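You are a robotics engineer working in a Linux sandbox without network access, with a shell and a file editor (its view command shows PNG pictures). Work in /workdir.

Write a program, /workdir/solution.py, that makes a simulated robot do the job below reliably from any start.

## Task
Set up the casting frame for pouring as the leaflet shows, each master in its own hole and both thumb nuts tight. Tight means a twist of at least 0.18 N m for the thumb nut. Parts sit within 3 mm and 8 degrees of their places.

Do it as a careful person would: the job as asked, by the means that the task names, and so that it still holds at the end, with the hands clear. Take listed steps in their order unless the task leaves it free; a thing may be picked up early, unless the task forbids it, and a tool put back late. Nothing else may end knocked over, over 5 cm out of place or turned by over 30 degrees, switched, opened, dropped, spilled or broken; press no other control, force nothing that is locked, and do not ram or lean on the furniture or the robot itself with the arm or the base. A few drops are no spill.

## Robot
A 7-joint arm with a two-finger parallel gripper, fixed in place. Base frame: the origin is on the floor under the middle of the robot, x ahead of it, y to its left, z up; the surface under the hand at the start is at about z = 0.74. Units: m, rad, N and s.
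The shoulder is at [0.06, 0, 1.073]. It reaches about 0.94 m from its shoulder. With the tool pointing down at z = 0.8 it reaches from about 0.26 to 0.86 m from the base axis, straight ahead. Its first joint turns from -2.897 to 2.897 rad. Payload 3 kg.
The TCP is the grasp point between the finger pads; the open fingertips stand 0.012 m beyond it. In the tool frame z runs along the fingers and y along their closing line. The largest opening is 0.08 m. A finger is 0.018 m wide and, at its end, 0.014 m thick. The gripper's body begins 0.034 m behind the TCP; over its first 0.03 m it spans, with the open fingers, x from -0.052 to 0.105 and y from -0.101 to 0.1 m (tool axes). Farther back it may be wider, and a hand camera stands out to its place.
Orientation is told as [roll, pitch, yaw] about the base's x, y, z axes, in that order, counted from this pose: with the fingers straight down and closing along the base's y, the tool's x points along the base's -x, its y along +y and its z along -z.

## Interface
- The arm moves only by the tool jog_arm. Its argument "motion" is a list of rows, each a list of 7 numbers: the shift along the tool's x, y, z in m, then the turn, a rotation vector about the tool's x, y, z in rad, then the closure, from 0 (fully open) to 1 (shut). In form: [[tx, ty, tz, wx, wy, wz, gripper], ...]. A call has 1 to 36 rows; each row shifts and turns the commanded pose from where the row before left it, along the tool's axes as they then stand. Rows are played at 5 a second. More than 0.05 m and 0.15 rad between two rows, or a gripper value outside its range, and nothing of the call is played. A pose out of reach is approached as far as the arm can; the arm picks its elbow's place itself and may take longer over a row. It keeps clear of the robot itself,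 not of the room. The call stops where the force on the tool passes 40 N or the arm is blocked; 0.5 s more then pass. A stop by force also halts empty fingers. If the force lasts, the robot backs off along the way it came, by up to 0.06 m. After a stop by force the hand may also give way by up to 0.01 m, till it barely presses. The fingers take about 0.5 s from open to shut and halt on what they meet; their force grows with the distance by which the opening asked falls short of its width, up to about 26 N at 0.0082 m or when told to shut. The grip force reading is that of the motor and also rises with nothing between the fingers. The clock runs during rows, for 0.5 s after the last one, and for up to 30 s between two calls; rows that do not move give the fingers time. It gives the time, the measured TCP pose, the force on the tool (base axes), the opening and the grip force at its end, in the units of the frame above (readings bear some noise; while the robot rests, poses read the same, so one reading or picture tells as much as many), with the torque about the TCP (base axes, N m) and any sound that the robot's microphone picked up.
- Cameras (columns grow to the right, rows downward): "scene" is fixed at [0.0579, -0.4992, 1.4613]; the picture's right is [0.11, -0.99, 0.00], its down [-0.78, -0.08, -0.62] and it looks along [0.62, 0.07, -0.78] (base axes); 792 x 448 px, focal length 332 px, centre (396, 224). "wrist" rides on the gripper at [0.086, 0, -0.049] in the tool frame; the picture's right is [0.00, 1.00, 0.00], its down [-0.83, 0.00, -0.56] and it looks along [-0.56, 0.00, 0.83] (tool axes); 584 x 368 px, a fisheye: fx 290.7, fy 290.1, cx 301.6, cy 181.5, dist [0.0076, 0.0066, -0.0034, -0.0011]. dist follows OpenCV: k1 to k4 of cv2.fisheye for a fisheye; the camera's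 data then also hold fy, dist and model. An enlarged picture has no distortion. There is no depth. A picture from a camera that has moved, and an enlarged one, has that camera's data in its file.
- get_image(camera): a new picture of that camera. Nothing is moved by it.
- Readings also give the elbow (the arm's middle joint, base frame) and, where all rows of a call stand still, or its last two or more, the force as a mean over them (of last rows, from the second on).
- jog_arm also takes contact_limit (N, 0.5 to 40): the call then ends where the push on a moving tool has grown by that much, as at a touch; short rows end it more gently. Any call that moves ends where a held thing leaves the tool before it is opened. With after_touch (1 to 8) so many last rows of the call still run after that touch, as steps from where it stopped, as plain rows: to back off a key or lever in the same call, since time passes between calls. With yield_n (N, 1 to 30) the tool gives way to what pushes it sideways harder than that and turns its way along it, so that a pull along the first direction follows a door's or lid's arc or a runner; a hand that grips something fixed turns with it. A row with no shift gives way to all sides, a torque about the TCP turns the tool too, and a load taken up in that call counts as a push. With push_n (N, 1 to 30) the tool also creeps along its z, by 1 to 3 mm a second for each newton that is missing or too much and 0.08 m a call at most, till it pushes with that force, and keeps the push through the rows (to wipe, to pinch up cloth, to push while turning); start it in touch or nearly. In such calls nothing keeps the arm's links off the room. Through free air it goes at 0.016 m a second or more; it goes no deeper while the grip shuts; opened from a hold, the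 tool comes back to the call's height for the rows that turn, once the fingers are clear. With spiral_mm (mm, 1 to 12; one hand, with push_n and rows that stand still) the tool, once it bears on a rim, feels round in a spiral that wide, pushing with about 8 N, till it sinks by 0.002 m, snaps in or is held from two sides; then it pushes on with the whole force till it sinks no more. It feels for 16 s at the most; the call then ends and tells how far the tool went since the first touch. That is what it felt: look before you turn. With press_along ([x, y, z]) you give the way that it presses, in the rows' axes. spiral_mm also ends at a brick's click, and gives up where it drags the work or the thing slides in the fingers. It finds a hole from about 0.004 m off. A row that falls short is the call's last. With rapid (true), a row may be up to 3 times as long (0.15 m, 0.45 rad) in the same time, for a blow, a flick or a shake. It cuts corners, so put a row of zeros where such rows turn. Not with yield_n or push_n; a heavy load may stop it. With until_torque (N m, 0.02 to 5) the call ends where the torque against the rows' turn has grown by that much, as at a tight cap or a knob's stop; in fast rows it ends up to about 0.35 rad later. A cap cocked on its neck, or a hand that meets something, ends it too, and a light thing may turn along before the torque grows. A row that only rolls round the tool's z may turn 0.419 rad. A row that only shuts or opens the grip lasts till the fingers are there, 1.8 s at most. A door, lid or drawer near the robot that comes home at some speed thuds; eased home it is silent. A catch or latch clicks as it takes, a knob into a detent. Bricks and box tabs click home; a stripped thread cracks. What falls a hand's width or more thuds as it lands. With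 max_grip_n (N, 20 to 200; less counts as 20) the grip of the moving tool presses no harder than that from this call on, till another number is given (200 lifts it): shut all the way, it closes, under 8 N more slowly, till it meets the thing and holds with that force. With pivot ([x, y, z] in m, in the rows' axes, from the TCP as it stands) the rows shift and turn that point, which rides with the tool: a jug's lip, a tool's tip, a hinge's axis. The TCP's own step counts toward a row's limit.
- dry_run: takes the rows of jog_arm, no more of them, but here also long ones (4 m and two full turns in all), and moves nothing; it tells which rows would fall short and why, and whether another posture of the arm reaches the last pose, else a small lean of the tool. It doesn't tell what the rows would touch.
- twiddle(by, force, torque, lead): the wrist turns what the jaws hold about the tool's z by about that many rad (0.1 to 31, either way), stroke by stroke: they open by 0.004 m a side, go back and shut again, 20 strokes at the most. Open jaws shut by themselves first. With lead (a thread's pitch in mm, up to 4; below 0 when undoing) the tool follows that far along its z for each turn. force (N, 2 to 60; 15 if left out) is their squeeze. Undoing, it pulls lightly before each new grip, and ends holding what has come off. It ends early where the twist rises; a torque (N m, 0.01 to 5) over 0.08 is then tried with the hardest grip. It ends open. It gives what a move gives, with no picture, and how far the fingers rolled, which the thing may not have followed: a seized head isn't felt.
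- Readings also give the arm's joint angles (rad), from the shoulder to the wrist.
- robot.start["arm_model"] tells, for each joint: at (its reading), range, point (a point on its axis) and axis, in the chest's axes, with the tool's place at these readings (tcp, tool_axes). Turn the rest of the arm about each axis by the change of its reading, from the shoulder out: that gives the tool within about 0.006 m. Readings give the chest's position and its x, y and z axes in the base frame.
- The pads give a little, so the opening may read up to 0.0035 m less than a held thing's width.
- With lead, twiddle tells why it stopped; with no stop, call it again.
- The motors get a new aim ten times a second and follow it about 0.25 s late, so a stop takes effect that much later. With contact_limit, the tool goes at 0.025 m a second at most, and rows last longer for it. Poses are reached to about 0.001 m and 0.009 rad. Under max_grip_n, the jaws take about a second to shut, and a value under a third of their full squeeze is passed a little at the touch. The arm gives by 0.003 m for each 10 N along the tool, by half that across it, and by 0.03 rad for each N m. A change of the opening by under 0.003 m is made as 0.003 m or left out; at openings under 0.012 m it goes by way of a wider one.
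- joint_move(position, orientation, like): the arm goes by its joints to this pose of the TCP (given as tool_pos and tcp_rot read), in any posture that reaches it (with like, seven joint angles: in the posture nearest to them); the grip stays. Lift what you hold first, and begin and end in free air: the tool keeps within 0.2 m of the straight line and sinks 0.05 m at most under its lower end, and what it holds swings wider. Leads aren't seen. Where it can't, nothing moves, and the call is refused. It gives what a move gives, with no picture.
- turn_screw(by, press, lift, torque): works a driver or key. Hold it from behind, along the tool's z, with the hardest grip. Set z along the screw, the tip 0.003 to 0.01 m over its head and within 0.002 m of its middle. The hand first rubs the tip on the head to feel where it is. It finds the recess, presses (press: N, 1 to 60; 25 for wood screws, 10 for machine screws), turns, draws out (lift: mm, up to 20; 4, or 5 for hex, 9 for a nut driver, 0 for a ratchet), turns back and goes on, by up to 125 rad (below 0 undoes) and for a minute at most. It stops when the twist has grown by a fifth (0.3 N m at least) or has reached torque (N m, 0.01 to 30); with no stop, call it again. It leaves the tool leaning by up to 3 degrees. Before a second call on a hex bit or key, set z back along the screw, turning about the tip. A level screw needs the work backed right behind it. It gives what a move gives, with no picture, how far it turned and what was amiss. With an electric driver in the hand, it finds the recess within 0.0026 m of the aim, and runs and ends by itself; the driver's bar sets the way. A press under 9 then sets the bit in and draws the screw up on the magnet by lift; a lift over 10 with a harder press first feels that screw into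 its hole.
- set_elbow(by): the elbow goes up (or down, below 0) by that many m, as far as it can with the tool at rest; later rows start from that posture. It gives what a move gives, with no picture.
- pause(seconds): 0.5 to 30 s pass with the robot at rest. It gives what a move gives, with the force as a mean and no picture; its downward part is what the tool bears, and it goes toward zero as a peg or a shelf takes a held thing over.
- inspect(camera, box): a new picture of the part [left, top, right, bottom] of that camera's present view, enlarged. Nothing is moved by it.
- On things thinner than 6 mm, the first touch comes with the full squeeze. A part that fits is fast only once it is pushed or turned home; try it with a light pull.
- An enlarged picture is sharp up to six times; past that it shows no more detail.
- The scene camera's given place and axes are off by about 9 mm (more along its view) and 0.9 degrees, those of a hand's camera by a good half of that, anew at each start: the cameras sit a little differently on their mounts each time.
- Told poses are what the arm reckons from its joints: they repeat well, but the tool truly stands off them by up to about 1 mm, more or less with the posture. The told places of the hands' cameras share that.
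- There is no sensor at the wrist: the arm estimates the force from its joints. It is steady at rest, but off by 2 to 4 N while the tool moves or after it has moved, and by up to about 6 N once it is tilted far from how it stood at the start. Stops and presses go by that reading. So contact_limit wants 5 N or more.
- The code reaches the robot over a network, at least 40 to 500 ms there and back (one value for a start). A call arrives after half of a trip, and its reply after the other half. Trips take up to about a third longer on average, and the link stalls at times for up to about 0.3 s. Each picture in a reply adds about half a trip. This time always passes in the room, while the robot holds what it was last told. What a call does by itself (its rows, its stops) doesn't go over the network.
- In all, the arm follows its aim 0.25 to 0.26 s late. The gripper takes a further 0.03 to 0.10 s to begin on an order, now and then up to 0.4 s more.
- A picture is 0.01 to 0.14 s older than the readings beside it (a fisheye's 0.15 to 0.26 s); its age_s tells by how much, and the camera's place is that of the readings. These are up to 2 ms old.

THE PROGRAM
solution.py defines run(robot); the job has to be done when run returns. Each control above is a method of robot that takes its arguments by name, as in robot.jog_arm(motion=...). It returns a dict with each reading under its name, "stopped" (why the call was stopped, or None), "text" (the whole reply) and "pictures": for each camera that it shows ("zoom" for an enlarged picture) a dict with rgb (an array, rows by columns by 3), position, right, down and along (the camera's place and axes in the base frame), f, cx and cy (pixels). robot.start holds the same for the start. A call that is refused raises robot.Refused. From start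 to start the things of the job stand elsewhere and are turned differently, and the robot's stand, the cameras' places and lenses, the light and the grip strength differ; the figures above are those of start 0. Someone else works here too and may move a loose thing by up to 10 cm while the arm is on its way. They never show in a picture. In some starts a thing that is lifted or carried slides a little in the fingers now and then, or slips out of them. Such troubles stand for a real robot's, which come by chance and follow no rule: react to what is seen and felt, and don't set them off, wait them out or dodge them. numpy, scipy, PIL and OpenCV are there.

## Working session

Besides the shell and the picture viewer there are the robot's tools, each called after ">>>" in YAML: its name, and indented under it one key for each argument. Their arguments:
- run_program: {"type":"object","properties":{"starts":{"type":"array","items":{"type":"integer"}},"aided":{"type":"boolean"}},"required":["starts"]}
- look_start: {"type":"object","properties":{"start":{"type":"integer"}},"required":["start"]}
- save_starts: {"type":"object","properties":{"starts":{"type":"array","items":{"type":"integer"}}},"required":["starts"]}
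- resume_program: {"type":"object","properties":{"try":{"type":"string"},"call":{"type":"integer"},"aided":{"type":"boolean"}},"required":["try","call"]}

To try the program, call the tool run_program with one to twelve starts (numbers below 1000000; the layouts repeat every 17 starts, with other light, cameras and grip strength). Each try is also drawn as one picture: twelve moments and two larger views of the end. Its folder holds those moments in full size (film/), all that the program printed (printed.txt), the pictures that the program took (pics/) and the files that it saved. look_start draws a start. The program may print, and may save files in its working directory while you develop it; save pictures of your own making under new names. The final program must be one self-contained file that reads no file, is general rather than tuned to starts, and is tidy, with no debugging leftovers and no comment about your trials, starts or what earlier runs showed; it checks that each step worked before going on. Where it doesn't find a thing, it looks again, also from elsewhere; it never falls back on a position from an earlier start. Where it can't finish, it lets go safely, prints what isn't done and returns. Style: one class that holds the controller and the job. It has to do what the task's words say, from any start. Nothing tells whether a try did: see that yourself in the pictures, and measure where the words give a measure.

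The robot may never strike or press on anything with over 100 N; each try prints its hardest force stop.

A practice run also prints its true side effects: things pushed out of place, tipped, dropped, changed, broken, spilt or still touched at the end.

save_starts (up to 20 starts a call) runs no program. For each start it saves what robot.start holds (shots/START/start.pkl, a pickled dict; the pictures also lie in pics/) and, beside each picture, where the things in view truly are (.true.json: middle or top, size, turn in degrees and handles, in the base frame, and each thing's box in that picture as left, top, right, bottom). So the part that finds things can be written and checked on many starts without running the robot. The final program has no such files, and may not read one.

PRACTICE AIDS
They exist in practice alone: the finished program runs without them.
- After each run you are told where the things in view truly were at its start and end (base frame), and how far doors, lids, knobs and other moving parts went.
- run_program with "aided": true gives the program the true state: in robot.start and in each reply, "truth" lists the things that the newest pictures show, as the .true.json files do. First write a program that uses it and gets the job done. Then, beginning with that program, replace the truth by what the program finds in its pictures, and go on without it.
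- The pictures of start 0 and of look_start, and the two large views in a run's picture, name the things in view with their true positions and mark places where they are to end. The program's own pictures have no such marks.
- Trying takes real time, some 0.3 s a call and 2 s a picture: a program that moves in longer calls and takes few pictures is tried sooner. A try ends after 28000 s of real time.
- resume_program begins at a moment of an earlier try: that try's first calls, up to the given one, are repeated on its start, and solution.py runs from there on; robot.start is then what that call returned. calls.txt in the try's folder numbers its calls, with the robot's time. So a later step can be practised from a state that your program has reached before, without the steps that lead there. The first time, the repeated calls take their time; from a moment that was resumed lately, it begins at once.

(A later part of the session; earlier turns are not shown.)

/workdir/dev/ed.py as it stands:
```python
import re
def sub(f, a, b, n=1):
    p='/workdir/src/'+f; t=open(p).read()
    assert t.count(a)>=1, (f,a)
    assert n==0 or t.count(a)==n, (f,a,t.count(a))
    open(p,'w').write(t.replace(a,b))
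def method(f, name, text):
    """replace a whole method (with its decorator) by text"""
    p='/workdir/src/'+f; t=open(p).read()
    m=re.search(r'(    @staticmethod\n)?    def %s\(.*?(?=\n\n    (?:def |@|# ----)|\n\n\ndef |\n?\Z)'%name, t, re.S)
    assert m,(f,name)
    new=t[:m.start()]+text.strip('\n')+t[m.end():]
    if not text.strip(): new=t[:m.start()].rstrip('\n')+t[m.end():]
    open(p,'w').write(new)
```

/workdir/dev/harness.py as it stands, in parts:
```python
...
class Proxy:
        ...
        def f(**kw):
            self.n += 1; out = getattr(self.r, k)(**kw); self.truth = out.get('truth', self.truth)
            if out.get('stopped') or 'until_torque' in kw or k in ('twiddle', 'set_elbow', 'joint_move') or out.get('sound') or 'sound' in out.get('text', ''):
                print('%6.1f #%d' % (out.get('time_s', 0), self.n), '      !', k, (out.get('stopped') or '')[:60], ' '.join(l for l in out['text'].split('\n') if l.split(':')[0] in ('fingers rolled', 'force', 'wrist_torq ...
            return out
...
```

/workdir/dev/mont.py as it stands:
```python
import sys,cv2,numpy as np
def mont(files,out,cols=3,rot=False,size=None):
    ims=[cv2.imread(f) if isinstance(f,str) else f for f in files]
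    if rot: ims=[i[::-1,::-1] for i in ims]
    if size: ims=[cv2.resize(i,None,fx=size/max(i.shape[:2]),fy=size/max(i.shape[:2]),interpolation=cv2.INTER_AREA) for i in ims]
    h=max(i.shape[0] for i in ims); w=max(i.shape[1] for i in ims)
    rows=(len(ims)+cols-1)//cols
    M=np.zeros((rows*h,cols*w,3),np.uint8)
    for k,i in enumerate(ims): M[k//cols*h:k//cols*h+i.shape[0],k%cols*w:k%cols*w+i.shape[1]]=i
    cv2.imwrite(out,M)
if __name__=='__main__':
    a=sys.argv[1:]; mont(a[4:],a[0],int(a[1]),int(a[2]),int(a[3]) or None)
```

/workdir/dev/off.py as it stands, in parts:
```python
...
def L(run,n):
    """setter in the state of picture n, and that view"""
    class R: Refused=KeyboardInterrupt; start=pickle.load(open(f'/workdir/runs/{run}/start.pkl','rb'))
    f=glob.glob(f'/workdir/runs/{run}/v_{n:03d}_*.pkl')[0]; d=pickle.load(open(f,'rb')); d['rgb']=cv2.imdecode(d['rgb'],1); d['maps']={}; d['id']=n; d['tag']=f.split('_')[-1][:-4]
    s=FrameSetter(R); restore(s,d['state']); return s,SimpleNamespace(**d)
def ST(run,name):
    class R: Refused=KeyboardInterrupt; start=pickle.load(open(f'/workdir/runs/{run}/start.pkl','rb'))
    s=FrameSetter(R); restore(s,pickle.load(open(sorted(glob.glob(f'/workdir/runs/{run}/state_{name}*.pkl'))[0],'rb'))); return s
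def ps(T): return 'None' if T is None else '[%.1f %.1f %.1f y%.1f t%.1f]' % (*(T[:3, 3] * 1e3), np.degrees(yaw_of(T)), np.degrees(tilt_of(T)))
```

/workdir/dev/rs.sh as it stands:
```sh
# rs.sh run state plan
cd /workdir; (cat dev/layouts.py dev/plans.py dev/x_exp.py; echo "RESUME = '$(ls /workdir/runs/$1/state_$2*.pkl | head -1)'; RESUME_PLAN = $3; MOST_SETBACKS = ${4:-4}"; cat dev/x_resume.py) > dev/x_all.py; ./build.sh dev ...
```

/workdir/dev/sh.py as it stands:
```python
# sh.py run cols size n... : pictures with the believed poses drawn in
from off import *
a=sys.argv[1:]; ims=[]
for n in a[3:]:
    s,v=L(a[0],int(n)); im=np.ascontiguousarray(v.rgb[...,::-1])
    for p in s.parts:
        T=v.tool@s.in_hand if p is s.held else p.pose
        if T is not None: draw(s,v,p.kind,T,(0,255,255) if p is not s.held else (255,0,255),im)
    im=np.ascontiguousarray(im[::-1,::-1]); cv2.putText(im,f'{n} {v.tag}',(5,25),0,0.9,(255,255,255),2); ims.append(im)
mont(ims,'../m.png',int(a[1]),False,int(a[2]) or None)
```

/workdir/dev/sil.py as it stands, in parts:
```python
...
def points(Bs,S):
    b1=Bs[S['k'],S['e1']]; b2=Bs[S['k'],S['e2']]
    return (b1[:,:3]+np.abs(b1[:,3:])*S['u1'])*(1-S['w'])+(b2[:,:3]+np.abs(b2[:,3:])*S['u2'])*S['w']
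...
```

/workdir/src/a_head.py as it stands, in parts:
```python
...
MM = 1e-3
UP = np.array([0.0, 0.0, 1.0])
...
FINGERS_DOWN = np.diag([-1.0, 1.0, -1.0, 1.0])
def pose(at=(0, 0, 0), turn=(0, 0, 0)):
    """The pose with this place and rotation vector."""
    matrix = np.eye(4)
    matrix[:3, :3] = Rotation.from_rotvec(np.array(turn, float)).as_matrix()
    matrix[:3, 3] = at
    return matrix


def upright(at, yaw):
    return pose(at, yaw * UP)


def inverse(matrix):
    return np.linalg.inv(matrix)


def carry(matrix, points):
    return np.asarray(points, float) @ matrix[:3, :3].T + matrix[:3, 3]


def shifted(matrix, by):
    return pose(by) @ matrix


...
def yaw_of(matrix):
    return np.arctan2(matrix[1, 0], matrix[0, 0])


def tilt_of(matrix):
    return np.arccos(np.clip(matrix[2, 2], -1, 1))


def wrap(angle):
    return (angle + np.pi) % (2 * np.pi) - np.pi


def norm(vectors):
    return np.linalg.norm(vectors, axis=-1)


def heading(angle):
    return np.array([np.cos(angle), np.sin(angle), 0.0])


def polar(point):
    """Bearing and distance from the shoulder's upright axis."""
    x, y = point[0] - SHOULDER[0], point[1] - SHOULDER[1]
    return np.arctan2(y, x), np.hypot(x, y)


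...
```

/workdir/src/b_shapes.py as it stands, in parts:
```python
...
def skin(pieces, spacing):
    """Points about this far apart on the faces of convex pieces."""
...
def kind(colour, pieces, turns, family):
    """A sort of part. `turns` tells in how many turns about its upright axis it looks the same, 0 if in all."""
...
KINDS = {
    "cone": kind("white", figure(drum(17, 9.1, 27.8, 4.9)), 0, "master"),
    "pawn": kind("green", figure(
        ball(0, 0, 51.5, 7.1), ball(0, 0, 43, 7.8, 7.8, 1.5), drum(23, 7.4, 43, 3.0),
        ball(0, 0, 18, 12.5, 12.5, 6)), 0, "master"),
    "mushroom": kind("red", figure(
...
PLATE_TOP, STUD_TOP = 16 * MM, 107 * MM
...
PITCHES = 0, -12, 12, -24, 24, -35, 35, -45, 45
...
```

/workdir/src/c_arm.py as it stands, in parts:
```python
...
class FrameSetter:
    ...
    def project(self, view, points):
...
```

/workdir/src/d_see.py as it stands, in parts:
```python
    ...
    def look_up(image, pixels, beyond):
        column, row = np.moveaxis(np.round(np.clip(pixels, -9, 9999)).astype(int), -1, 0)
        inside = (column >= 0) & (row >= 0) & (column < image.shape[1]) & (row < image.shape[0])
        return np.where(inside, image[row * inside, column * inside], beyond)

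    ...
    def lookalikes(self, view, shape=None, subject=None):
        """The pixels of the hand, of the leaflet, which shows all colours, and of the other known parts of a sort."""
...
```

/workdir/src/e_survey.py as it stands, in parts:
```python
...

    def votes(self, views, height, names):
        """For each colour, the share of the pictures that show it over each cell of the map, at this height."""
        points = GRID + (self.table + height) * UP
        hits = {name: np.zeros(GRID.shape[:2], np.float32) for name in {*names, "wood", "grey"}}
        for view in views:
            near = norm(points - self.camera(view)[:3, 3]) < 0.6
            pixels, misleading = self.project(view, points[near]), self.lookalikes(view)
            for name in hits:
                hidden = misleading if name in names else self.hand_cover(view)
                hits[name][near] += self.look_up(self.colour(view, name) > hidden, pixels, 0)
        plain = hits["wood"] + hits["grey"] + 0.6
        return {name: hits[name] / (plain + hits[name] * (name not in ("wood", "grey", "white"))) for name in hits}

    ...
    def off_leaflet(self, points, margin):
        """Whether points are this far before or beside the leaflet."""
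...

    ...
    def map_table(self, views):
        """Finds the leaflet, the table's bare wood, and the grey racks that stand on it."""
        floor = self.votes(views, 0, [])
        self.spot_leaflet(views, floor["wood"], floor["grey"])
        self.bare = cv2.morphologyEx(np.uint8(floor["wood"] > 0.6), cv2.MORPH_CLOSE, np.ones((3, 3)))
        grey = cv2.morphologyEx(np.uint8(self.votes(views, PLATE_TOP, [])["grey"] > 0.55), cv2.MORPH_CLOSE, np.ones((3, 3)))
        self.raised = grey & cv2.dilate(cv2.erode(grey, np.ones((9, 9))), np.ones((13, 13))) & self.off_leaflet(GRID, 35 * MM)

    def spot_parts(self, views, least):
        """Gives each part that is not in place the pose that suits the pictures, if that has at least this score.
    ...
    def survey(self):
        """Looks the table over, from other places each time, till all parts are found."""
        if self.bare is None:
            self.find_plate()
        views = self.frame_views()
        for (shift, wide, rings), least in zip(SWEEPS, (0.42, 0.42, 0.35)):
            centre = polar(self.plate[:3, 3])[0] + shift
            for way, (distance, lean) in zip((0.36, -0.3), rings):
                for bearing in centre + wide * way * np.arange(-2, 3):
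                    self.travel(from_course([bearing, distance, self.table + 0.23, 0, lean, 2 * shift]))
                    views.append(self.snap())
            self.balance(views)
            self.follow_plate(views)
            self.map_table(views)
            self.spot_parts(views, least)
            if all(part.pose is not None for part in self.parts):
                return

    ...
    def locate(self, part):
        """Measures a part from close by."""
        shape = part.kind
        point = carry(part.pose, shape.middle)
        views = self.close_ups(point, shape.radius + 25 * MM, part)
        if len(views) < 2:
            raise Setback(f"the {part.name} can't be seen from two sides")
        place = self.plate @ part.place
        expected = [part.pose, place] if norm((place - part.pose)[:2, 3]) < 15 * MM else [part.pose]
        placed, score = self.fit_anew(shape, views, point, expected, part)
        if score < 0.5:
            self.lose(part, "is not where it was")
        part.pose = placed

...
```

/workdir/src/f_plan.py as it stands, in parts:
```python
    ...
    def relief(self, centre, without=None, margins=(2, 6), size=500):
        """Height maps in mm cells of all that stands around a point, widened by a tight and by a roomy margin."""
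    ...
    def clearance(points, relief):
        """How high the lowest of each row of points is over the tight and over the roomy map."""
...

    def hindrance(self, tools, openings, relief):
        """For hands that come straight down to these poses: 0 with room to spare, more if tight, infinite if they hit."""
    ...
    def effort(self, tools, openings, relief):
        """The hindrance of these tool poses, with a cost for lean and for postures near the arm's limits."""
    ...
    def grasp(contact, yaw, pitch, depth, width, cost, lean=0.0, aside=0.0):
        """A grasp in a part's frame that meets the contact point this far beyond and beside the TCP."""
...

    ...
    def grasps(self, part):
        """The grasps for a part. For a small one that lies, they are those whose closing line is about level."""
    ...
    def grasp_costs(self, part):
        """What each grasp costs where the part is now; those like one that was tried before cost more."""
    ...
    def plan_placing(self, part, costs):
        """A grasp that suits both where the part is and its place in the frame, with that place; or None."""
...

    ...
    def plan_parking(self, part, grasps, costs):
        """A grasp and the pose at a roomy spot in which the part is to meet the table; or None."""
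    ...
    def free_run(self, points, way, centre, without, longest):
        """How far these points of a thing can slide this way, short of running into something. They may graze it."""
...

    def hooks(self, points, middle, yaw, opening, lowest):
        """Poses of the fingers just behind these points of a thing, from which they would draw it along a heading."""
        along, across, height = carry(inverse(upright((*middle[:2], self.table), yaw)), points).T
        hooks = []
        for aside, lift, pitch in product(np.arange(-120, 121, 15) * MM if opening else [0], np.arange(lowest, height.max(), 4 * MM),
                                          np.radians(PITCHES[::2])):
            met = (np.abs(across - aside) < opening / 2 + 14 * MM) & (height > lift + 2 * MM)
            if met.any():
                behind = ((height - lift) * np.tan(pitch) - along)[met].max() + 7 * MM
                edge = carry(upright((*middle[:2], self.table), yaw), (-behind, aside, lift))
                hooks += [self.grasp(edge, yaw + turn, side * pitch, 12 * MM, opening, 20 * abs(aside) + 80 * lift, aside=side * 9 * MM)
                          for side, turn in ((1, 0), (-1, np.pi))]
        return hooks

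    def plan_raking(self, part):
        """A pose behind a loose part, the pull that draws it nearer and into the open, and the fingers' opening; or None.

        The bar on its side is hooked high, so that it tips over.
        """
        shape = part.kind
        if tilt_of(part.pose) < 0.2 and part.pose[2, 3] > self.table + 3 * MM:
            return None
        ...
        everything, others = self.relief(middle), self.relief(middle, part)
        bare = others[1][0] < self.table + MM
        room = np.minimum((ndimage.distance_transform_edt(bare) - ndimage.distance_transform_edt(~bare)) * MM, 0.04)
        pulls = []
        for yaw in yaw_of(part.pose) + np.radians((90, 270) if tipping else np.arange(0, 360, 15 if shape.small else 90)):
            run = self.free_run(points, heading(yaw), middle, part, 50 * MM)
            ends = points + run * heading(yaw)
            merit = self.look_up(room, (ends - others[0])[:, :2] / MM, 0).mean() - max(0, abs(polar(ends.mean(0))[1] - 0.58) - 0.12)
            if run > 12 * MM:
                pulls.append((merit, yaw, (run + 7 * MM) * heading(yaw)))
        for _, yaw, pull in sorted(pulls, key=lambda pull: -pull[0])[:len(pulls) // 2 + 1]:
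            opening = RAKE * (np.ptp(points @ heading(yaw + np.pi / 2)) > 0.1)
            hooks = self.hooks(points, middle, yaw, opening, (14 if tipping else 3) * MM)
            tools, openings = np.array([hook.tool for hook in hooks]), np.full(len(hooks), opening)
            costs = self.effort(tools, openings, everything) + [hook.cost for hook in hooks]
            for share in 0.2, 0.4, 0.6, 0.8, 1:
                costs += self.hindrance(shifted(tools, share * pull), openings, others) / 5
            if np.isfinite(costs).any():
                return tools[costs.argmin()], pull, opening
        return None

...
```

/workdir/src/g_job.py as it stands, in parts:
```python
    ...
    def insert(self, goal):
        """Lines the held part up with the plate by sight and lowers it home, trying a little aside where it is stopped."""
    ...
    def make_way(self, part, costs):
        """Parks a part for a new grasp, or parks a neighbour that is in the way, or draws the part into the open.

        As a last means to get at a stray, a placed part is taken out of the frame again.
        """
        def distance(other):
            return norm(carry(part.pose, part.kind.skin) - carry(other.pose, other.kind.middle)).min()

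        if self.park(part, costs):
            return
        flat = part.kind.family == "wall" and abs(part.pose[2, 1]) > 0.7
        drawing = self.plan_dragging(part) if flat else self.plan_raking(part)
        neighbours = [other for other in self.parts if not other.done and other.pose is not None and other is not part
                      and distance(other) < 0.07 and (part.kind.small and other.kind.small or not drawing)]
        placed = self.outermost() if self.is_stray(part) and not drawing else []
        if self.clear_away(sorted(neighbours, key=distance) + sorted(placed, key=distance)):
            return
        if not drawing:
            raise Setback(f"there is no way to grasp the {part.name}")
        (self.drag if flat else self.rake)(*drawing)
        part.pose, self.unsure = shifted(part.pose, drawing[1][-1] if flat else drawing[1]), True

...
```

View /workdir/runs/035_start1061/film.png

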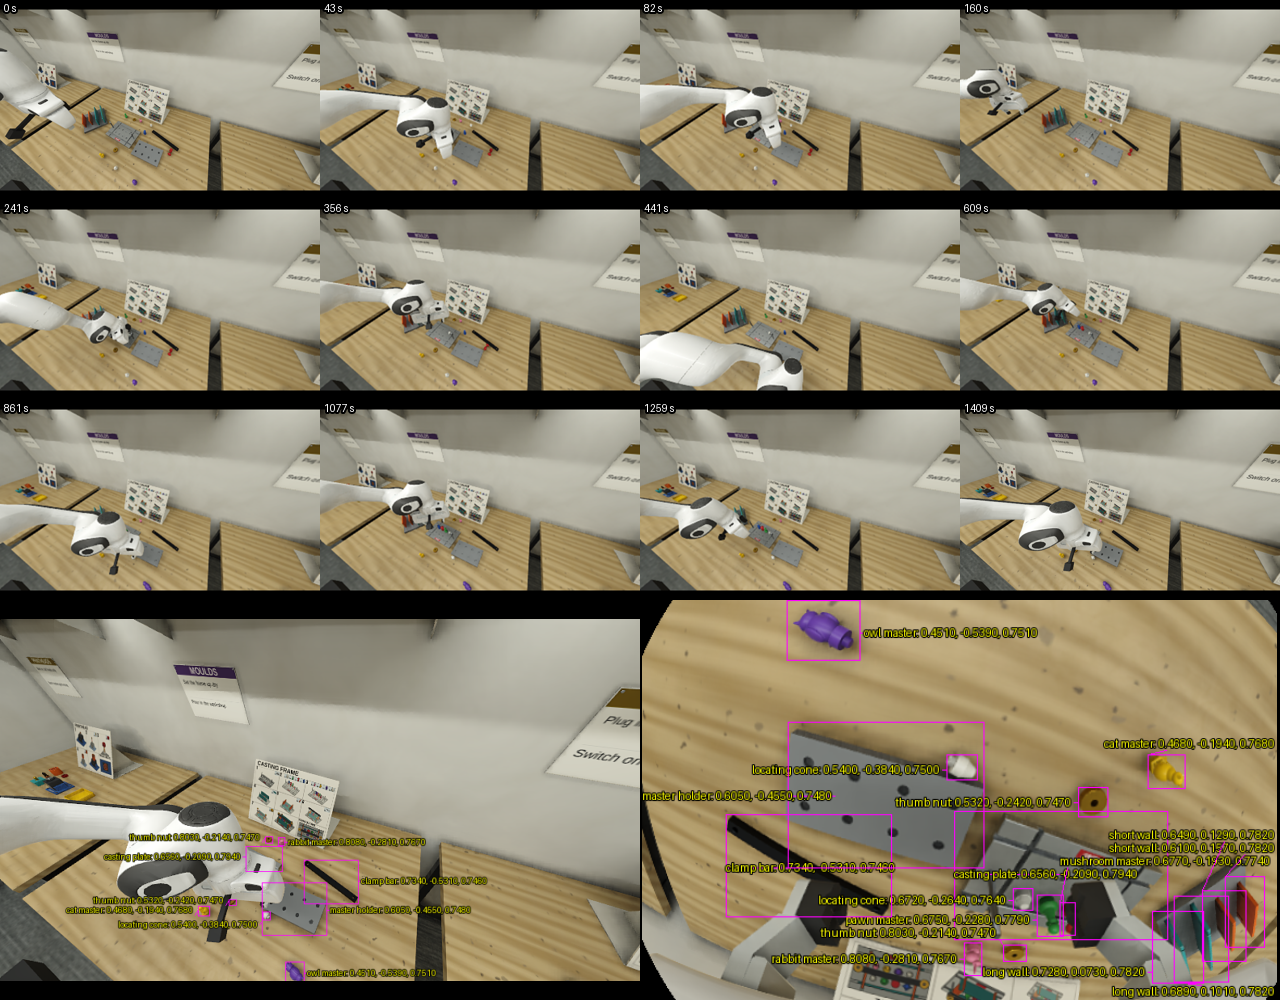

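```bash
cd /workdir/dev && python3 sh.py 035_start1061 3 450 175 176 177 && cat > t125.py <<'E'
from off import *
s=ST('035_start1061','0488_plan')
p=s.parts[4]; print(ps(p.pose), 'table',s.table)
c=s.grasp_costs(p); print('finite grasps',np.isfinite(c).sum(),len(c))
print('rake',s.plan_raking(p))
shape=p.kind; middle, points = carry(p.pose, shape.middle), carry(p.pose, shape.skin[::len(shape.skin) // 1500 + 1])
everything, others = s.relief(middle), s.relief(middle, p)
bare = others[1][0] < s.table + MM
room = np.minimum((ndimage.distance_transform_edt(bare) - ndimage.distance_transform_edt(~bare)) * MM, 0.04)
for yaw in yaw_of(p.pose) + np.radians(np.arange(0, 360, 15)):
    run = s.free_run(points, heading(yaw), middle, p, 50 * MM)
    ends = points + run * heading(yaw)
    merit = s.look_up(room, (ends - others[0])[:, :2] / MM, 0).mean() - max(0, abs(polar(ends.mean(0))[1] - 0.58) - 0.12)
    hooks = s.hooks(points, middle, yaw, 0, 3*MM)
    tools, openings = np.array([hook.tool for hook in hooks]), np.zeros(len(hooks))
    costs = s.effort(tools, openings, everything); a=np.isfinite(costs).sum()
    for share in 0.2, 0.4, 0.6, 0.8, 1:
        costs += s.hindrance(shifted(tools, share * (run+7*MM)*heading(yaw)), openings, others) / 5
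    print('%4.0f run %3.0f merit %5.1f hooks %d free at start %d all along %d'%(np.degrees(wrap(yaw)),run*1e3,merit*1e3,len(hooks),a,np.isfinite(costs).sum()))
im=s.relief(middle,margins=(0,))[1][0][170:330,170:330]
im=cv2.resize(np.uint8(np.clip((im-s.table)*8000,0,255)),None,fx=3,fy=3,interpolation=cv2.INTER_NEAREST)
m=cv2.imread('/workdir/m.png'); im=cv2.resize(cv2.cvtColor(im[::-1],cv2.COLOR_GRAY2BGR),(m.shape[0],)*2); cv2.imwrite('/workdir/m.png',np.hstack([m,im]))
E
python3 t125.py
```

```text
[537.6 -397.1 749.8 y166.6 t90.6] table 0.7389623853135615
finite grasps 0 3888
rake None
 167 run  50 merit  40.0 hooks 40 free at start 0 all along 0
-178 run  50 merit  40.0 hooks 40 free at start 0 all along 0
-163 run  50 merit  39.9 hooks 40 free at start 0 all along 0
-148 run  50 merit  39.3 hooks 40 free at start 0 all along 0
-133 run  50 merit  37.7 hooks 40 free at start 0 all along 0
-118 run  50 merit  31.6 hooks 40 free at start 0 all along 0
-103 run  -4 merit  -0.9 hooks 40 free at start 0 all along 0
 -88 run  -4 merit   0.1 hooks 40 free at start 0 all along 0
 -73 run  -4 merit   1.0 hooks 40 free at start 15 all along 0
 -58 run  -4 merit   1.9 hooks 40 free at start 30 all along 22
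 -43 run  -4 merit   2.7 hooks 40 free at start 30 all along 30
 -28 run  -4 merit   3.3 hooks 40 free at start 24 all along 24
 -13 run  -4 merit   3.7 hooks 40 free at start 30 all along 29
   2 run  -4 merit   3.8 hooks 40 free at start 30 all along 30
  17 run  -4 merit   3.6 hooks 40 free at start 24 all along 24
  32 run  -4 merit   3.3 hooks 40 free at start 28 all along 28
  47 run  -4 merit   2.7 hooks 40 free at start 28 all along 28
  62 run  -4 merit   1.9 hooks 40 free at start 30 all along 30
  77 run  -4 merit   1.1 hooks 40 free at start 0 all along 0
  92 run  50 merit  25.9 hooks 40 free at start 0 all along 0
 107 run  50 merit  32.3 hooks 40 free at start 0 all along 0
 122 run  50 merit  36.0 hooks 40 free at start 0 all along 0
 137 run  50 merit  38.1 hooks 40 free at start 0 all along 0
 152 run  50 merit  39.4 hooks 40 free at start 0 all along 0
```

View /workdir/m.png

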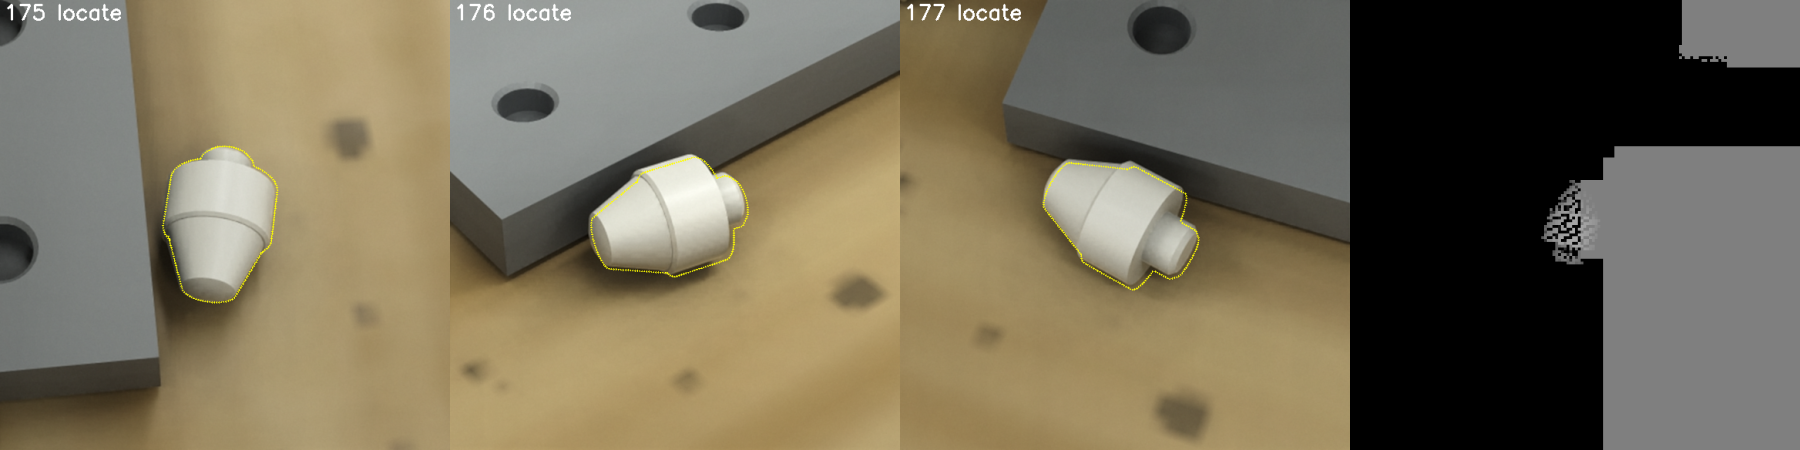

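```bash
cd /workdir/dev && cat > t126.py <<'E'
# small parts resting against racks or the plate: is there a way to get at them?
from off import *
import sys, collections
rng=np.random.default_rng(int(sys.argv[1])); N=int(sys.argv[2])
res=collections.Counter()
cases=[('035_start1061','0482_adv'),('035_start1060','00'+'*_adv'),('032_start1030','0380_rev')]
known={}
for i in range(N):
    run,st=cases[i%3]; s=ST(run,st); s.known_grasps=known
    if i%3==0: s.raised=cv2.morphologyEx(s.raised,cv2.MORPH_OPEN,np.ones((9,9)))
    p=s.parts[rng.choice([0,0,1,2,3,5,6,7,13])]; p.done=False; p.tried=[]; shape=p.kind
    tilt={'cone':90,'mushroom':84,'penguin':97,'pawn':98,'rabbit':95,'owl':95,'cat':97,'thumb nut':0}[p.name]*(rng.random()<0.85)
    while True:
        T=upright((0,0,0),rng.uniform(0,7))@pose(turn=(np.radians(tilt),0,0))@upright((0,0,0),rng.choice([0,np.pi])+rng.normal()*0.2)
        c=s.plate[:3,3]+np.r_[rng.uniform(-.25,.25),rng.uniform(-.4,.4),0]
        if not 0.4<polar(c)[1]<0.8 or not s.off_leaflet(c,0.06): continue
        T=shifted(T,c-carry(T,shape.middle)); T=shifted(T,(s.table-carry(T,shape.corners)[:,2].min())*UP)
        rel=s.relief(c,p,margins=(1,5),size=140); a,b=s.clearance(carry(T,shape.skin),rel)
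        if a>-0.5*MM and b<-2*MM: break
    p.pose=T; t=time.time()
    costs=s.grasp_costs(p)
    if s.plan_placing(p,costs) or s.plan_parking(p,s.grasps(p),costs): r='grasp'
    elif s.plan_raking(p): r='rake'
    else:
        near=[o.name for o in s.parts if o is not p and not o.done and o.pose is not None and norm(carry(T,shape.skin)-carry(o.pose,o.kind.middle)).min()<0.07]
        r='neighbour' if near else 'NONE'; print(i,run,p.name,ps(T),'local',ps(inverse(s.plate)@T),r,near,round(time.time()-t,1))
    res[r]+=1
print(res)
E
ls ../runs/032_start1030 | grep state_03; (python3 t126.py 1 60 > /tmp/a1.txt 2>&1 & python3 t126.py 2 60 > /tmp/a2.txt 2>&1; wait); cat /tmp/a1.txt /tmp/a2.txt
```

```text
state_0302_plan_placing.pkl
state_0336_advance.pkl
state_0342_advance.pkl
state_0348_plan_placing.pkl
state_0374_advance.pkl
state_0380_review.pkl
state_0386_advance.pkl
state_0392_plan_placing.pkl
4 035_start1060 cone [586.8 -3.9 749.3 y-159.9 t90.0] local [-71.3 -81.6 10.0 y-69.1 t90.0] NONE [] 1.4
6 035_start1061 cone [517.0 -272.5 749.0 y30.6 t90.0] local [74.5 -134.6 10.0 y124.8 t90.0] neighbour ['cat', 'thumb nut'] 1.4
11 032_start1030 rabbit [395.0 281.8 756.9 y-135.9 t95.0] local [-267.2 -264.1 17.5 y-45.8 t95.0] neighbour ['short wall'] 1.6
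18 035_start1061 mushroom [789.5 100.4 748.3 y-55.0 t84.0] local [-317.3 109.8 9.3 y39.2 t84.0] neighbour ['long wall', 'long wall'] 1.8
19 035_start1060 cone [729.6 196.1 749.2 y-176.2 t90.0] local [-273.4 58.3 10.0 y-85.4 t90.0] NONE [] 1.4
33 035_start1061 rabbit [735.7 53.9 753.3 y-39.7 t95.0] local [-267.0 59.6 14.3 y54.5 t95.0] neighbour ['long wall', 'long wall'] 1.8
35 032_start1030 cone [631.2 -372.0 749.3 y-74.5 t90.0] local [386.1 -26.4 10.0 y15.7 t90.0] NONE [] 1.4
36 035_start1061 rabbit [664.6 -18.9 753.1 y-82.1 t95.0] local [-189.1 -6.1 14.2 y12.1 t95.0] NONE [] 1.8
37 035_start1060 cone [667.2 246.4 739.3 y-178.4 t0.0] local [-322.8 -4.7 0.0 y-87.6 t0.0] neighbour ['long wall', 'long wall', 'short wall'] 1.1
43 035_start1060 mushroom [644.2 58.7 748.5 y-74.7 t84.0] local [-134.7 -25.1 9.3 y16.1 t84.0] NONE [] 1.7
44 032_start1030 pawn [606.3 328.3 754.3 y44.3 t98.0] local [-314.2 -52.9 14.9 y134.4 t98.0] neighbour ['long wall', 'long wall'] 1.5
45 035_start1061 cat [658.4 -10.5 754.1 y7.0 t97.0] local [-197.1 -12.8 15.2 y101.2 t97.0] NONE [] 2.1
49 035_start1060 cone [797.1 190.5 749.2 y96.6 t90.0] local [-268.7 126.0 10.0 y-172.6 t90.0] NONE [] 1.4
53 032_start1030 rabbit [613.2 373.5 753.5 y41.5 t95.0] local [-359.4 -46.2 14.1 y131.6 t95.0] neighbour ['long wall'] 1.7
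54 035_start1061 cat [711.6 22.0 754.4 y167.8 t97.0] local [-233.4 37.9 15.5 y-98.0 t97.0] neighbour ['long wall'] 2.0
Counter({'grasp': 39, 'neighbour': 8, 'NONE': 7, 'rake': 6})
1 035_start1060 cat [662.8 66.0 754.4 y-83.2 t97.0] local [-142.3 -6.6 15.1 y7.6 t97.0] NONE [] 2.1
5 032_start1030 cone [619.8 243.4 749.4 y172.0 t90.0] local [-229.3 -39.2 10.0 y-97.8 t90.0] neighbour ['long wall'] 1.4
7 035_start1060 cone [520.2 295.2 749.2 y-144.5 t90.0] local [-369.5 -152.4 10.0 y-53.7 t90.0] NONE [] 1.3
8 032_start1030 cone [410.9 345.3 749.4 y-51.0 t90.0] local [-330.8 -248.4 10.0 y39.1 t90.0] neighbour ['short wall'] 1.3
10 035_start1060 penguin [692.9 297.6 739.3 y9.0 t0.0] local [-374.3 20.2 0.0 y99.8 t0.0] neighbour ['long wall', 'long wall'] 1.1
21 035_start1061 thumb nut [800.4 159.4 739.0 y-46.3 t0.0] local [-377.0 116.3 0.0 y47.9 t0.0] NONE [] 0.9
25 035_start1060 cone [778.2 -35.8 749.3 y58.4 t90.0] local [-42.2 110.2 10.0 y149.2 t90.0] neighbour ['pawn'] 1.6
31 035_start1060 rabbit [536.8 266.8 756.7 y-152.2 t95.0] local [-341.3 -135.4 17.5 y-61.4 t95.0] neighbour ['short wall'] 1.8
36 035_start1061 cone [754.7 -220.5 748.9 y-52.7 t90.0] local [5.3 98.7 10.0 y41.5 t90.0] neighbour ['thumb nut'] 1.5
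39 035_start1061 cone [559.0 50.7 748.9 y15.9 t90.0] local [-250.8 -116.5 10.0 y110.1 t90.0] NONE [] 1.4
40 035_start1060 cone [700.6 291.0 749.2 y-36.1 t90.0] local [-367.8 28.0 10.0 y54.7 t90.0] neighbour ['long wall', 'long wall', 'short wall'] 1.5
41 032_start1030 owl [580.3 170.0 752.9 y-110.4 t95.0] local [-155.8 -78.6 13.5 y-20.3 t95.0] NONE [] 2.0
43 035_start1060 cone [674.5 -206.8 749.2 y34.3 t90.0] local [130.3 9.0 10.0 y125.1 t90.0] NONE [] 1.4
46 035_start1060 cone [658.4 94.4 749.2 y143.1 t90.0] local [-170.7 -11.4 10.0 y-126.1 t90.0] NONE [] 1.5
56 032_start1030 mushroom [619.6 211.6 748.7 y11.1 t84.0] local [-197.5 -39.3 9.3 y101.2 t84.0] NONE [] 1.9
59 032_start1030 thumb nut [674.8 156.1 739.4 y-175.8 t0.0] local [-142.2 16.0 0.0 y-85.6 t0.0] NONE [] 1.0
Counter({'grasp': 34, 'rake': 10, 'NONE': 9, 'neighbour': 7})
```

```bash
cd /workdir && cat > /tmp/e4.py <<'E'
import sys; sys.path.insert(0,'/workdir/dev')
from ed import *
method('f_plan.py','hooks','''    def hooks(self, points, middle, yaw, opening, lowest):
        """Poses of the fingers just behind these points of a thing, from which they would draw it along a heading.

        Shut fingers may also go edge first, as they are narrower that way.
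        """
        frame = upright((*middle[:2], self.table), yaw)
        along, across, height = carry(inverse(frame), points).T
        asides = np.arange(-120, 121, 15) if opening else np.arange(-12, 13, 4)
        hooks = []
        for aside, lift, pitch in product(asides * MM, np.arange(lowest, height.max(), 4 * MM), np.radians(PITCHES[::2])):
            met = (np.abs(across - aside) < opening / 2 + 14 * MM) & (height > lift + 2 * MM)
            if met.any():
                behind = ((height - lift) * np.tan(pitch) - along)[met].max() + 7 * MM
                edge, cost = carry(frame, (-behind, aside, lift)), (20 if opening else 100) * abs(aside) + 80 * lift
                hooks += [self.grasp(edge, yaw + turn, side * pitch, 12 * MM, opening, cost, aside=side * 9 * MM)
                          for side, turn in ((1, 0), (-1, np.pi))]
                if not opening and not pitch and abs(aside) < 9 * MM:
                    hooks += [self.grasp(edge - 14 * MM * heading(yaw), yaw + turn, 0, 12 * MM, 0, 2 * cost)
                              for turn in (-np.pi / 2, np.pi / 2)]
        return hooks
''')
sub('f_plan.py','''        shape = part.kind
        if tilt_of(part.pose) < 0.2 and part.pose[2, 3] > self.table + 3 * MM:
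''','''        def merit(points):
            return self.look_up(room, (points - others[0])[:, :2] / MM, 0).mean() - max(0, abs(polar(points.mean(0))[1] - 0.58) - 0.12)

        shape = part.kind
        if tilt_of(part.pose) < 0.2 and part.pose[2, 3] > self.table + 3 * MM:
''')
sub('f_plan.py','''            ends = points + run * heading(yaw)
            merit = self.look_up(room, (ends - others[0])[:, :2] / MM, 0).mean() - max(0, abs(polar(ends.mean(0))[1] - 0.58) - 0.12)
            if run > 12 * MM:
                pulls.append((merit, yaw, (run + 7 * MM) * heading(yaw)))
        for _, yaw, pull in sorted(pulls, key=lambda pull: -pull[0])[:len(pulls) // 2 + 1]:
''','''            if run > 12 * MM:
                pulls.append((merit(points + run * heading(yaw)), yaw, (run + 7 * MM) * heading(yaw)))
        pulls.sort(key=lambda pull: -pull[0])
        gainful = sum(pull[0] > merit(points) - MM for pull in pulls)
        for _, yaw, pull in pulls[:max(gainful, len(pulls) // 2 + 1)]:
''')
sub('f_plan.py','''            tools, openings = np.array([hook.tool for hook in hooks]), np.full(len(hooks), opening)
            costs = self.effort(tools, openings, everything) + [hook.cost for hook in hooks]
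            for share in 0.2, 0.4, 0.6, 0.8, 1:
                costs += self.hindrance(shifted(tools, share * pull), openings, others) / 5
''','''            tools, openings = np.array([hook.tool for hook in hooks]), np.full(len(hooks), opening)
            costs = self.effort(tools, openings, everything) + [hook.cost for hook in hooks]
            for share in 0.2, 0.4, 0.6, 0.8, 1:
                free = np.isfinite(costs)
                costs[free] += self.hindrance(shifted(tools[free], share * pull), openings[free], others) / 5
''')
sub('e_survey.py','''    def votes(self, views, height, names):
        """For each colour, the share of the pictures that show it over each cell of the map, at this height."""''','''    def votes(self, views, height, names, besides=None):
        """For each colour, the share of the pictures that show it over each cell of the map, at this height.

        The known parts of the sort `besides` don't count.
        """''')
sub('e_survey.py','self.project(view, points[near]), self.lookalikes(view)','self.project(view, points[near]), self.lookalikes(view, besides)')
sub('e_survey.py','''        """Finds the leaflet, the table's bare wood, and the grey racks that stand on it."""''','''        """Finds the leaflet and the table's bare wood."""''')
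sub('e_survey.py','''        grey = cv2.morphologyEx(np.uint8(self.votes(views, PLATE_TOP, [])["grey"] > 0.55), cv2.MORPH_CLOSE, np.ones((3, 3)))
''','''
    def map_racks(self, views):
        """Finds the grey racks that stand on the table, without taking the white cones for parts of them."""
        grey = self.votes(views, PLATE_TOP, ["grey"], besides=KINDS["cone"])["grey"]
        grey = cv2.morphologyEx(np.uint8(grey > 0.55), cv2.MORPH_CLOSE, np.ones((3, 3)))
''')
sub('e_survey.py','''            self.spot_parts(views, least)
''','''            self.spot_parts(views, least)
            self.map_racks(views)
''')
E
python3 /tmp/e4.py && cd dev && cat > t127.py <<'E'
from off import *
ims=[]
for run,st,first in [('035_start1061','0488_plan',159),('035_start1060','00*_adv',None),('035_start1064','00*_adv',None),('035_start1056','00*_adv',None)]:
    s=ST(run,st); fs=sorted(glob.glob(f'/workdir/runs/{run}/v_*.pkl'))
    ns=[int(f.split('/')[-1][2:5]) for f in fs if 'survey' in f or 'frameviews' in f]
    ns=[n for n in ns if n>=(first or 0)][:13]
    views=[L(run,n)[1] for n in ns]; old=s.raised.copy(); s.map_racks(views)
    im=np.dstack([old*255,s.raised*255,s.raised*255]).astype(np.uint8)[90:390,200:370]
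    ims.append(cv2.resize(im[::-1],None,fx=2.4,fy=2.4,interpolation=cv2.INTER_NEAREST))
    if first:
        t=time.time(); r=s.plan_raking(s.parts[4]); print(r and (ps(r[0]@FINGERS_DOWN),r[1]*1e3),time.time()-t)
cv2.imwrite('/workdir/m.png',np.hstack(ims))
E
python3 t127.py; (python3 t126.py 1 60 > /tmp/a1.txt 2>&1 & python3 t126.py 2 60 > /tmp/a2.txt 2>&1; wait); cat /tmp/a1.txt /tmp/a2.txt
```

```text
('[533.8 -419.1 754.0 y1.6 t0.0]', array([-1.62, 56.98,  0.  ])) 1.0259974002838135
18 035_start1061 mushroom [789.5 100.4 748.3 y-55.0 t84.0] local [-317.3 109.8 9.3 y39.2 t84.0] neighbour ['long wall', 'long wall'] 2.2
19 035_start1060 cone [729.6 196.1 749.2 y-176.2 t90.0] local [-273.4 58.3 10.0 y-85.4 t90.0] NONE [] 1.6
33 035_start1061 rabbit [735.7 53.9 753.3 y-39.7 t95.0] local [-267.0 59.6 14.3 y54.5 t95.0] neighbour ['long wall', 'long wall'] 2.5
37 035_start1060 cone [667.2 246.4 739.3 y-178.4 t0.0] local [-322.8 -4.7 0.0 y-87.6 t0.0] neighbour ['long wall', 'long wall', 'short wall'] 1.4
49 035_start1060 cone [797.1 190.5 749.2 y96.6 t90.0] local [-268.7 126.0 10.0 y-172.6 t90.0] NONE [] 1.7
53 032_start1030 rabbit [613.2 373.5 753.5 y41.5 t95.0] local [-359.4 -46.2 14.1 y131.6 t95.0] neighbour ['long wall'] 2.2
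54 035_start1061 cat [711.6 22.0 754.4 y167.8 t97.0] local [-233.4 37.9 15.5 y-98.0 t97.0] neighbour ['long wall'] 2.5
Counter({'grasp': 39, 'rake': 14, 'neighbour': 5, 'NONE': 2})
1 035_start1060 cat [662.8 66.0 754.4 y-83.2 t97.0] local [-142.3 -6.6 15.1 y7.6 t97.0] NONE [] 3.0
5 032_start1030 cone [619.8 243.4 749.4 y172.0 t90.0] local [-229.3 -39.2 10.0 y-97.8 t90.0] neighbour ['long wall'] 1.8
21 035_start1061 thumb nut [800.4 159.4 739.0 y-46.3 t0.0] local [-377.0 116.3 0.0 y47.9 t0.0] NONE [] 1.1
40 035_start1060 cone [700.6 291.0 749.2 y-36.1 t90.0] local [-367.8 28.0 10.0 y54.7 t90.0] neighbour ['long wall', 'long wall', 'short wall'] 1.5
59 032_start1030 thumb nut [674.8 156.1 739.4 y-175.8 t0.0] local [-142.2 16.0 0.0 y-85.6 t0.0] NONE [] 1.3
Counter({'grasp': 34, 'rake': 21, 'NONE': 3, 'neighbour': 2})
```

View /workdir/m.png

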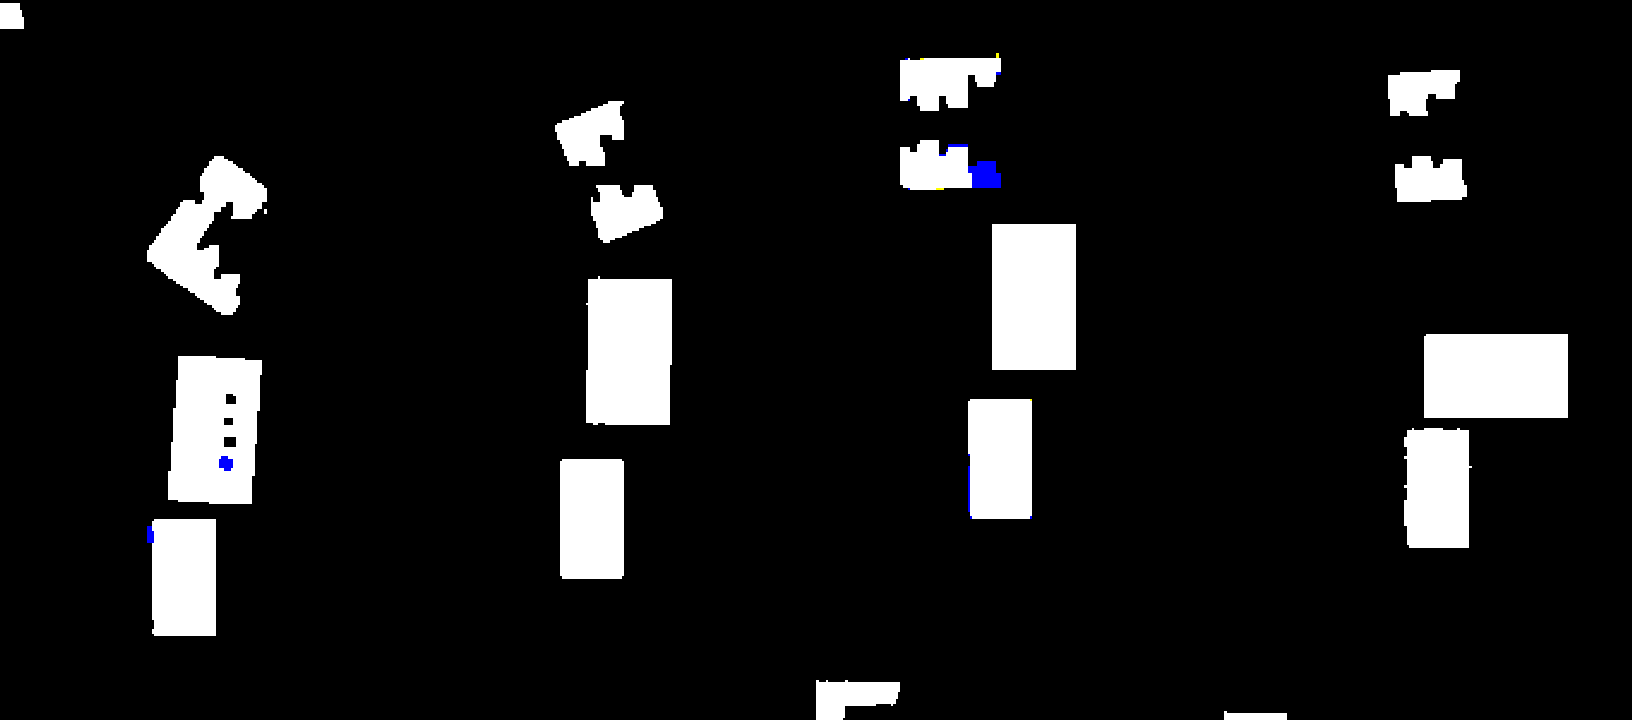

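```bash
cd /workdir && python3 - <<'E'
import sys; sys.path.insert(0,'/workdir/dev')
from ed import *
sub('g_job.py','''                      and distance(other) < 0.07 and (part.kind.small and other.kind.small or not drawing)]''','''                      and distance(other) < (0.07 * (part.kind.small and other.kind.small) if drawing else 0.14)]''')
E
sed -n '/def make_way/,/def park/p' src/g_job.py; sh dev/rs.sh 035_start1061 0402_advance "dict(skip=('nut','bar','wall','rabbit','cat'),tighten=False)" 6
```

```text
    def make_way(self, part, costs):
        """Parks a part for a new grasp, or parks a neighbour that is in the way, or draws the part into the open.

        As a last means to get at a stray, a placed part is taken out of the frame again.
        """
        def distance(other):
            return norm(carry(part.pose, part.kind.skin) - carry(other.pose, other.kind.middle)).min()

        if self.park(part, costs):
            return
        flat = part.kind.family == "wall" and abs(part.pose[2, 1]) > 0.7
        drawing = self.plan_dragging(part) if flat else self.plan_raking(part)
        neighbours = [other for other in self.parts if not other.done and other.pose is not None and other is not part
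                      and distance(other) < (0.07 * (part.kind.small and other.kind.small) if drawing else 0.14)]
        placed = self.outermost() if self.is_stray(part) and not drawing else []
        if self.clear_away(sorted(neighbours, key=distance) + sorted(placed, key=distance)):
            return
        if not drawing:
            raise Setback(f"there is no way to grasp the {part.name}")
        (self.drag if flat else self.rake)(*drawing)
        part.pose, self.unsure = shifted(part.pose, drawing[1][-1] if flat else drawing[1]), True

    def park(self, part, costs):
2140 solution.py
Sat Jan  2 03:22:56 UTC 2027
```

>>> resume_program:
  try: "035_start1061"
  call: 402

```text
start 1061: the program ran to its end; ended at 1304 s after 274 calls; force stops 0; side effects: none; picture: runs/036_start1061/film.png
truly, at the start (base frame, m): casting plate middle [0.656, -0.209, 0.794], turned -94.0 degrees; locating cone middle [0.449, -0.32, 0.754], turned 143.0 degrees; owl master middle [0.437, -0.472, 0.77], turned -94.0 degrees; cat master middle [0.468, -0.194, 0.768], turned -139.0 degrees; rabbit master middle [0.808, -0.281, 0.767], turned -177.0 degrees; penguin master middle [0.721, -0.371, 0.767], turned -4.0 degrees; mushroom master middle [0.668, -0.6, 0.752], turned -73.0 degrees; pawn master middle [0.799, -0.13, 0.769], turned -44.0 degrees; locating cone middle [0.805, -0.383, 0.754], turned 156.0 degrees; long wall middle [0.689, 0.101, 0.782], turned -125.0 degrees; short wall middle [0.61, 0.157, 0.782], turned -125.0 degrees; long wall middle [0.728, 0.073, 0.782], turned -125.0 degrees; short wall middle [0.649, 0.129, 0.782], turned -125.0 degrees; clamp bar middle [0.734, -0.531, 0.746], turned -105.0 degrees; thumb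 nut middle [0.803, -0.214, 0.747], turned 35.0 degrees; thumb nut middle [0.532, -0.242, 0.747], turned -161.0 degrees
truly, at the end (base frame, m): casting plate middle [0.656, -0.209, 0.794], turned -94.0 degrees; locating cone middle [0.64, -0.153, 0.764], turned 178.0 degrees; owl master middle [0.636, -0.189, 0.779], turned -94.0 degrees; cat master middle [0.468, -0.194, 0.768], turned -139.0 degrees; rabbit master middle [0.808, -0.281, 0.767], turned -177.0 degrees; penguin master middle [0.681, -0.156, 0.777], turned -94.0 degrees; mushroom master middle [0.677, -0.193, 0.774], turned -93.0 degrees; pawn master middle [0.675, -0.228, 0.779], turned -1.0 degrees; locating cone middle [0.672, -0.264, 0.764], turned 106.0 degrees; long wall middle [0.689, 0.101, 0.782], turned -125.0 degrees; short wall middle [0.61, 0.157, 0.782], turned -125.0 degrees; long wall middle [0.728, 0.073, 0.782], turned -125.0 degrees; short wall middle [0.649, 0.129, 0.782], turned -125.0 degrees; clamp bar middle [0.734, -0.531, 0.746], turned -105.0 degrees; thumb nut middle [0.803, -0.214, 0.747], turned 35.0 degrees; thumb nut middle [0.405, -0.335, 0.747], turned 176.0 degrees
Trying again: the thumb nut slipped out of the fingers.
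The casting frame is set up.
```

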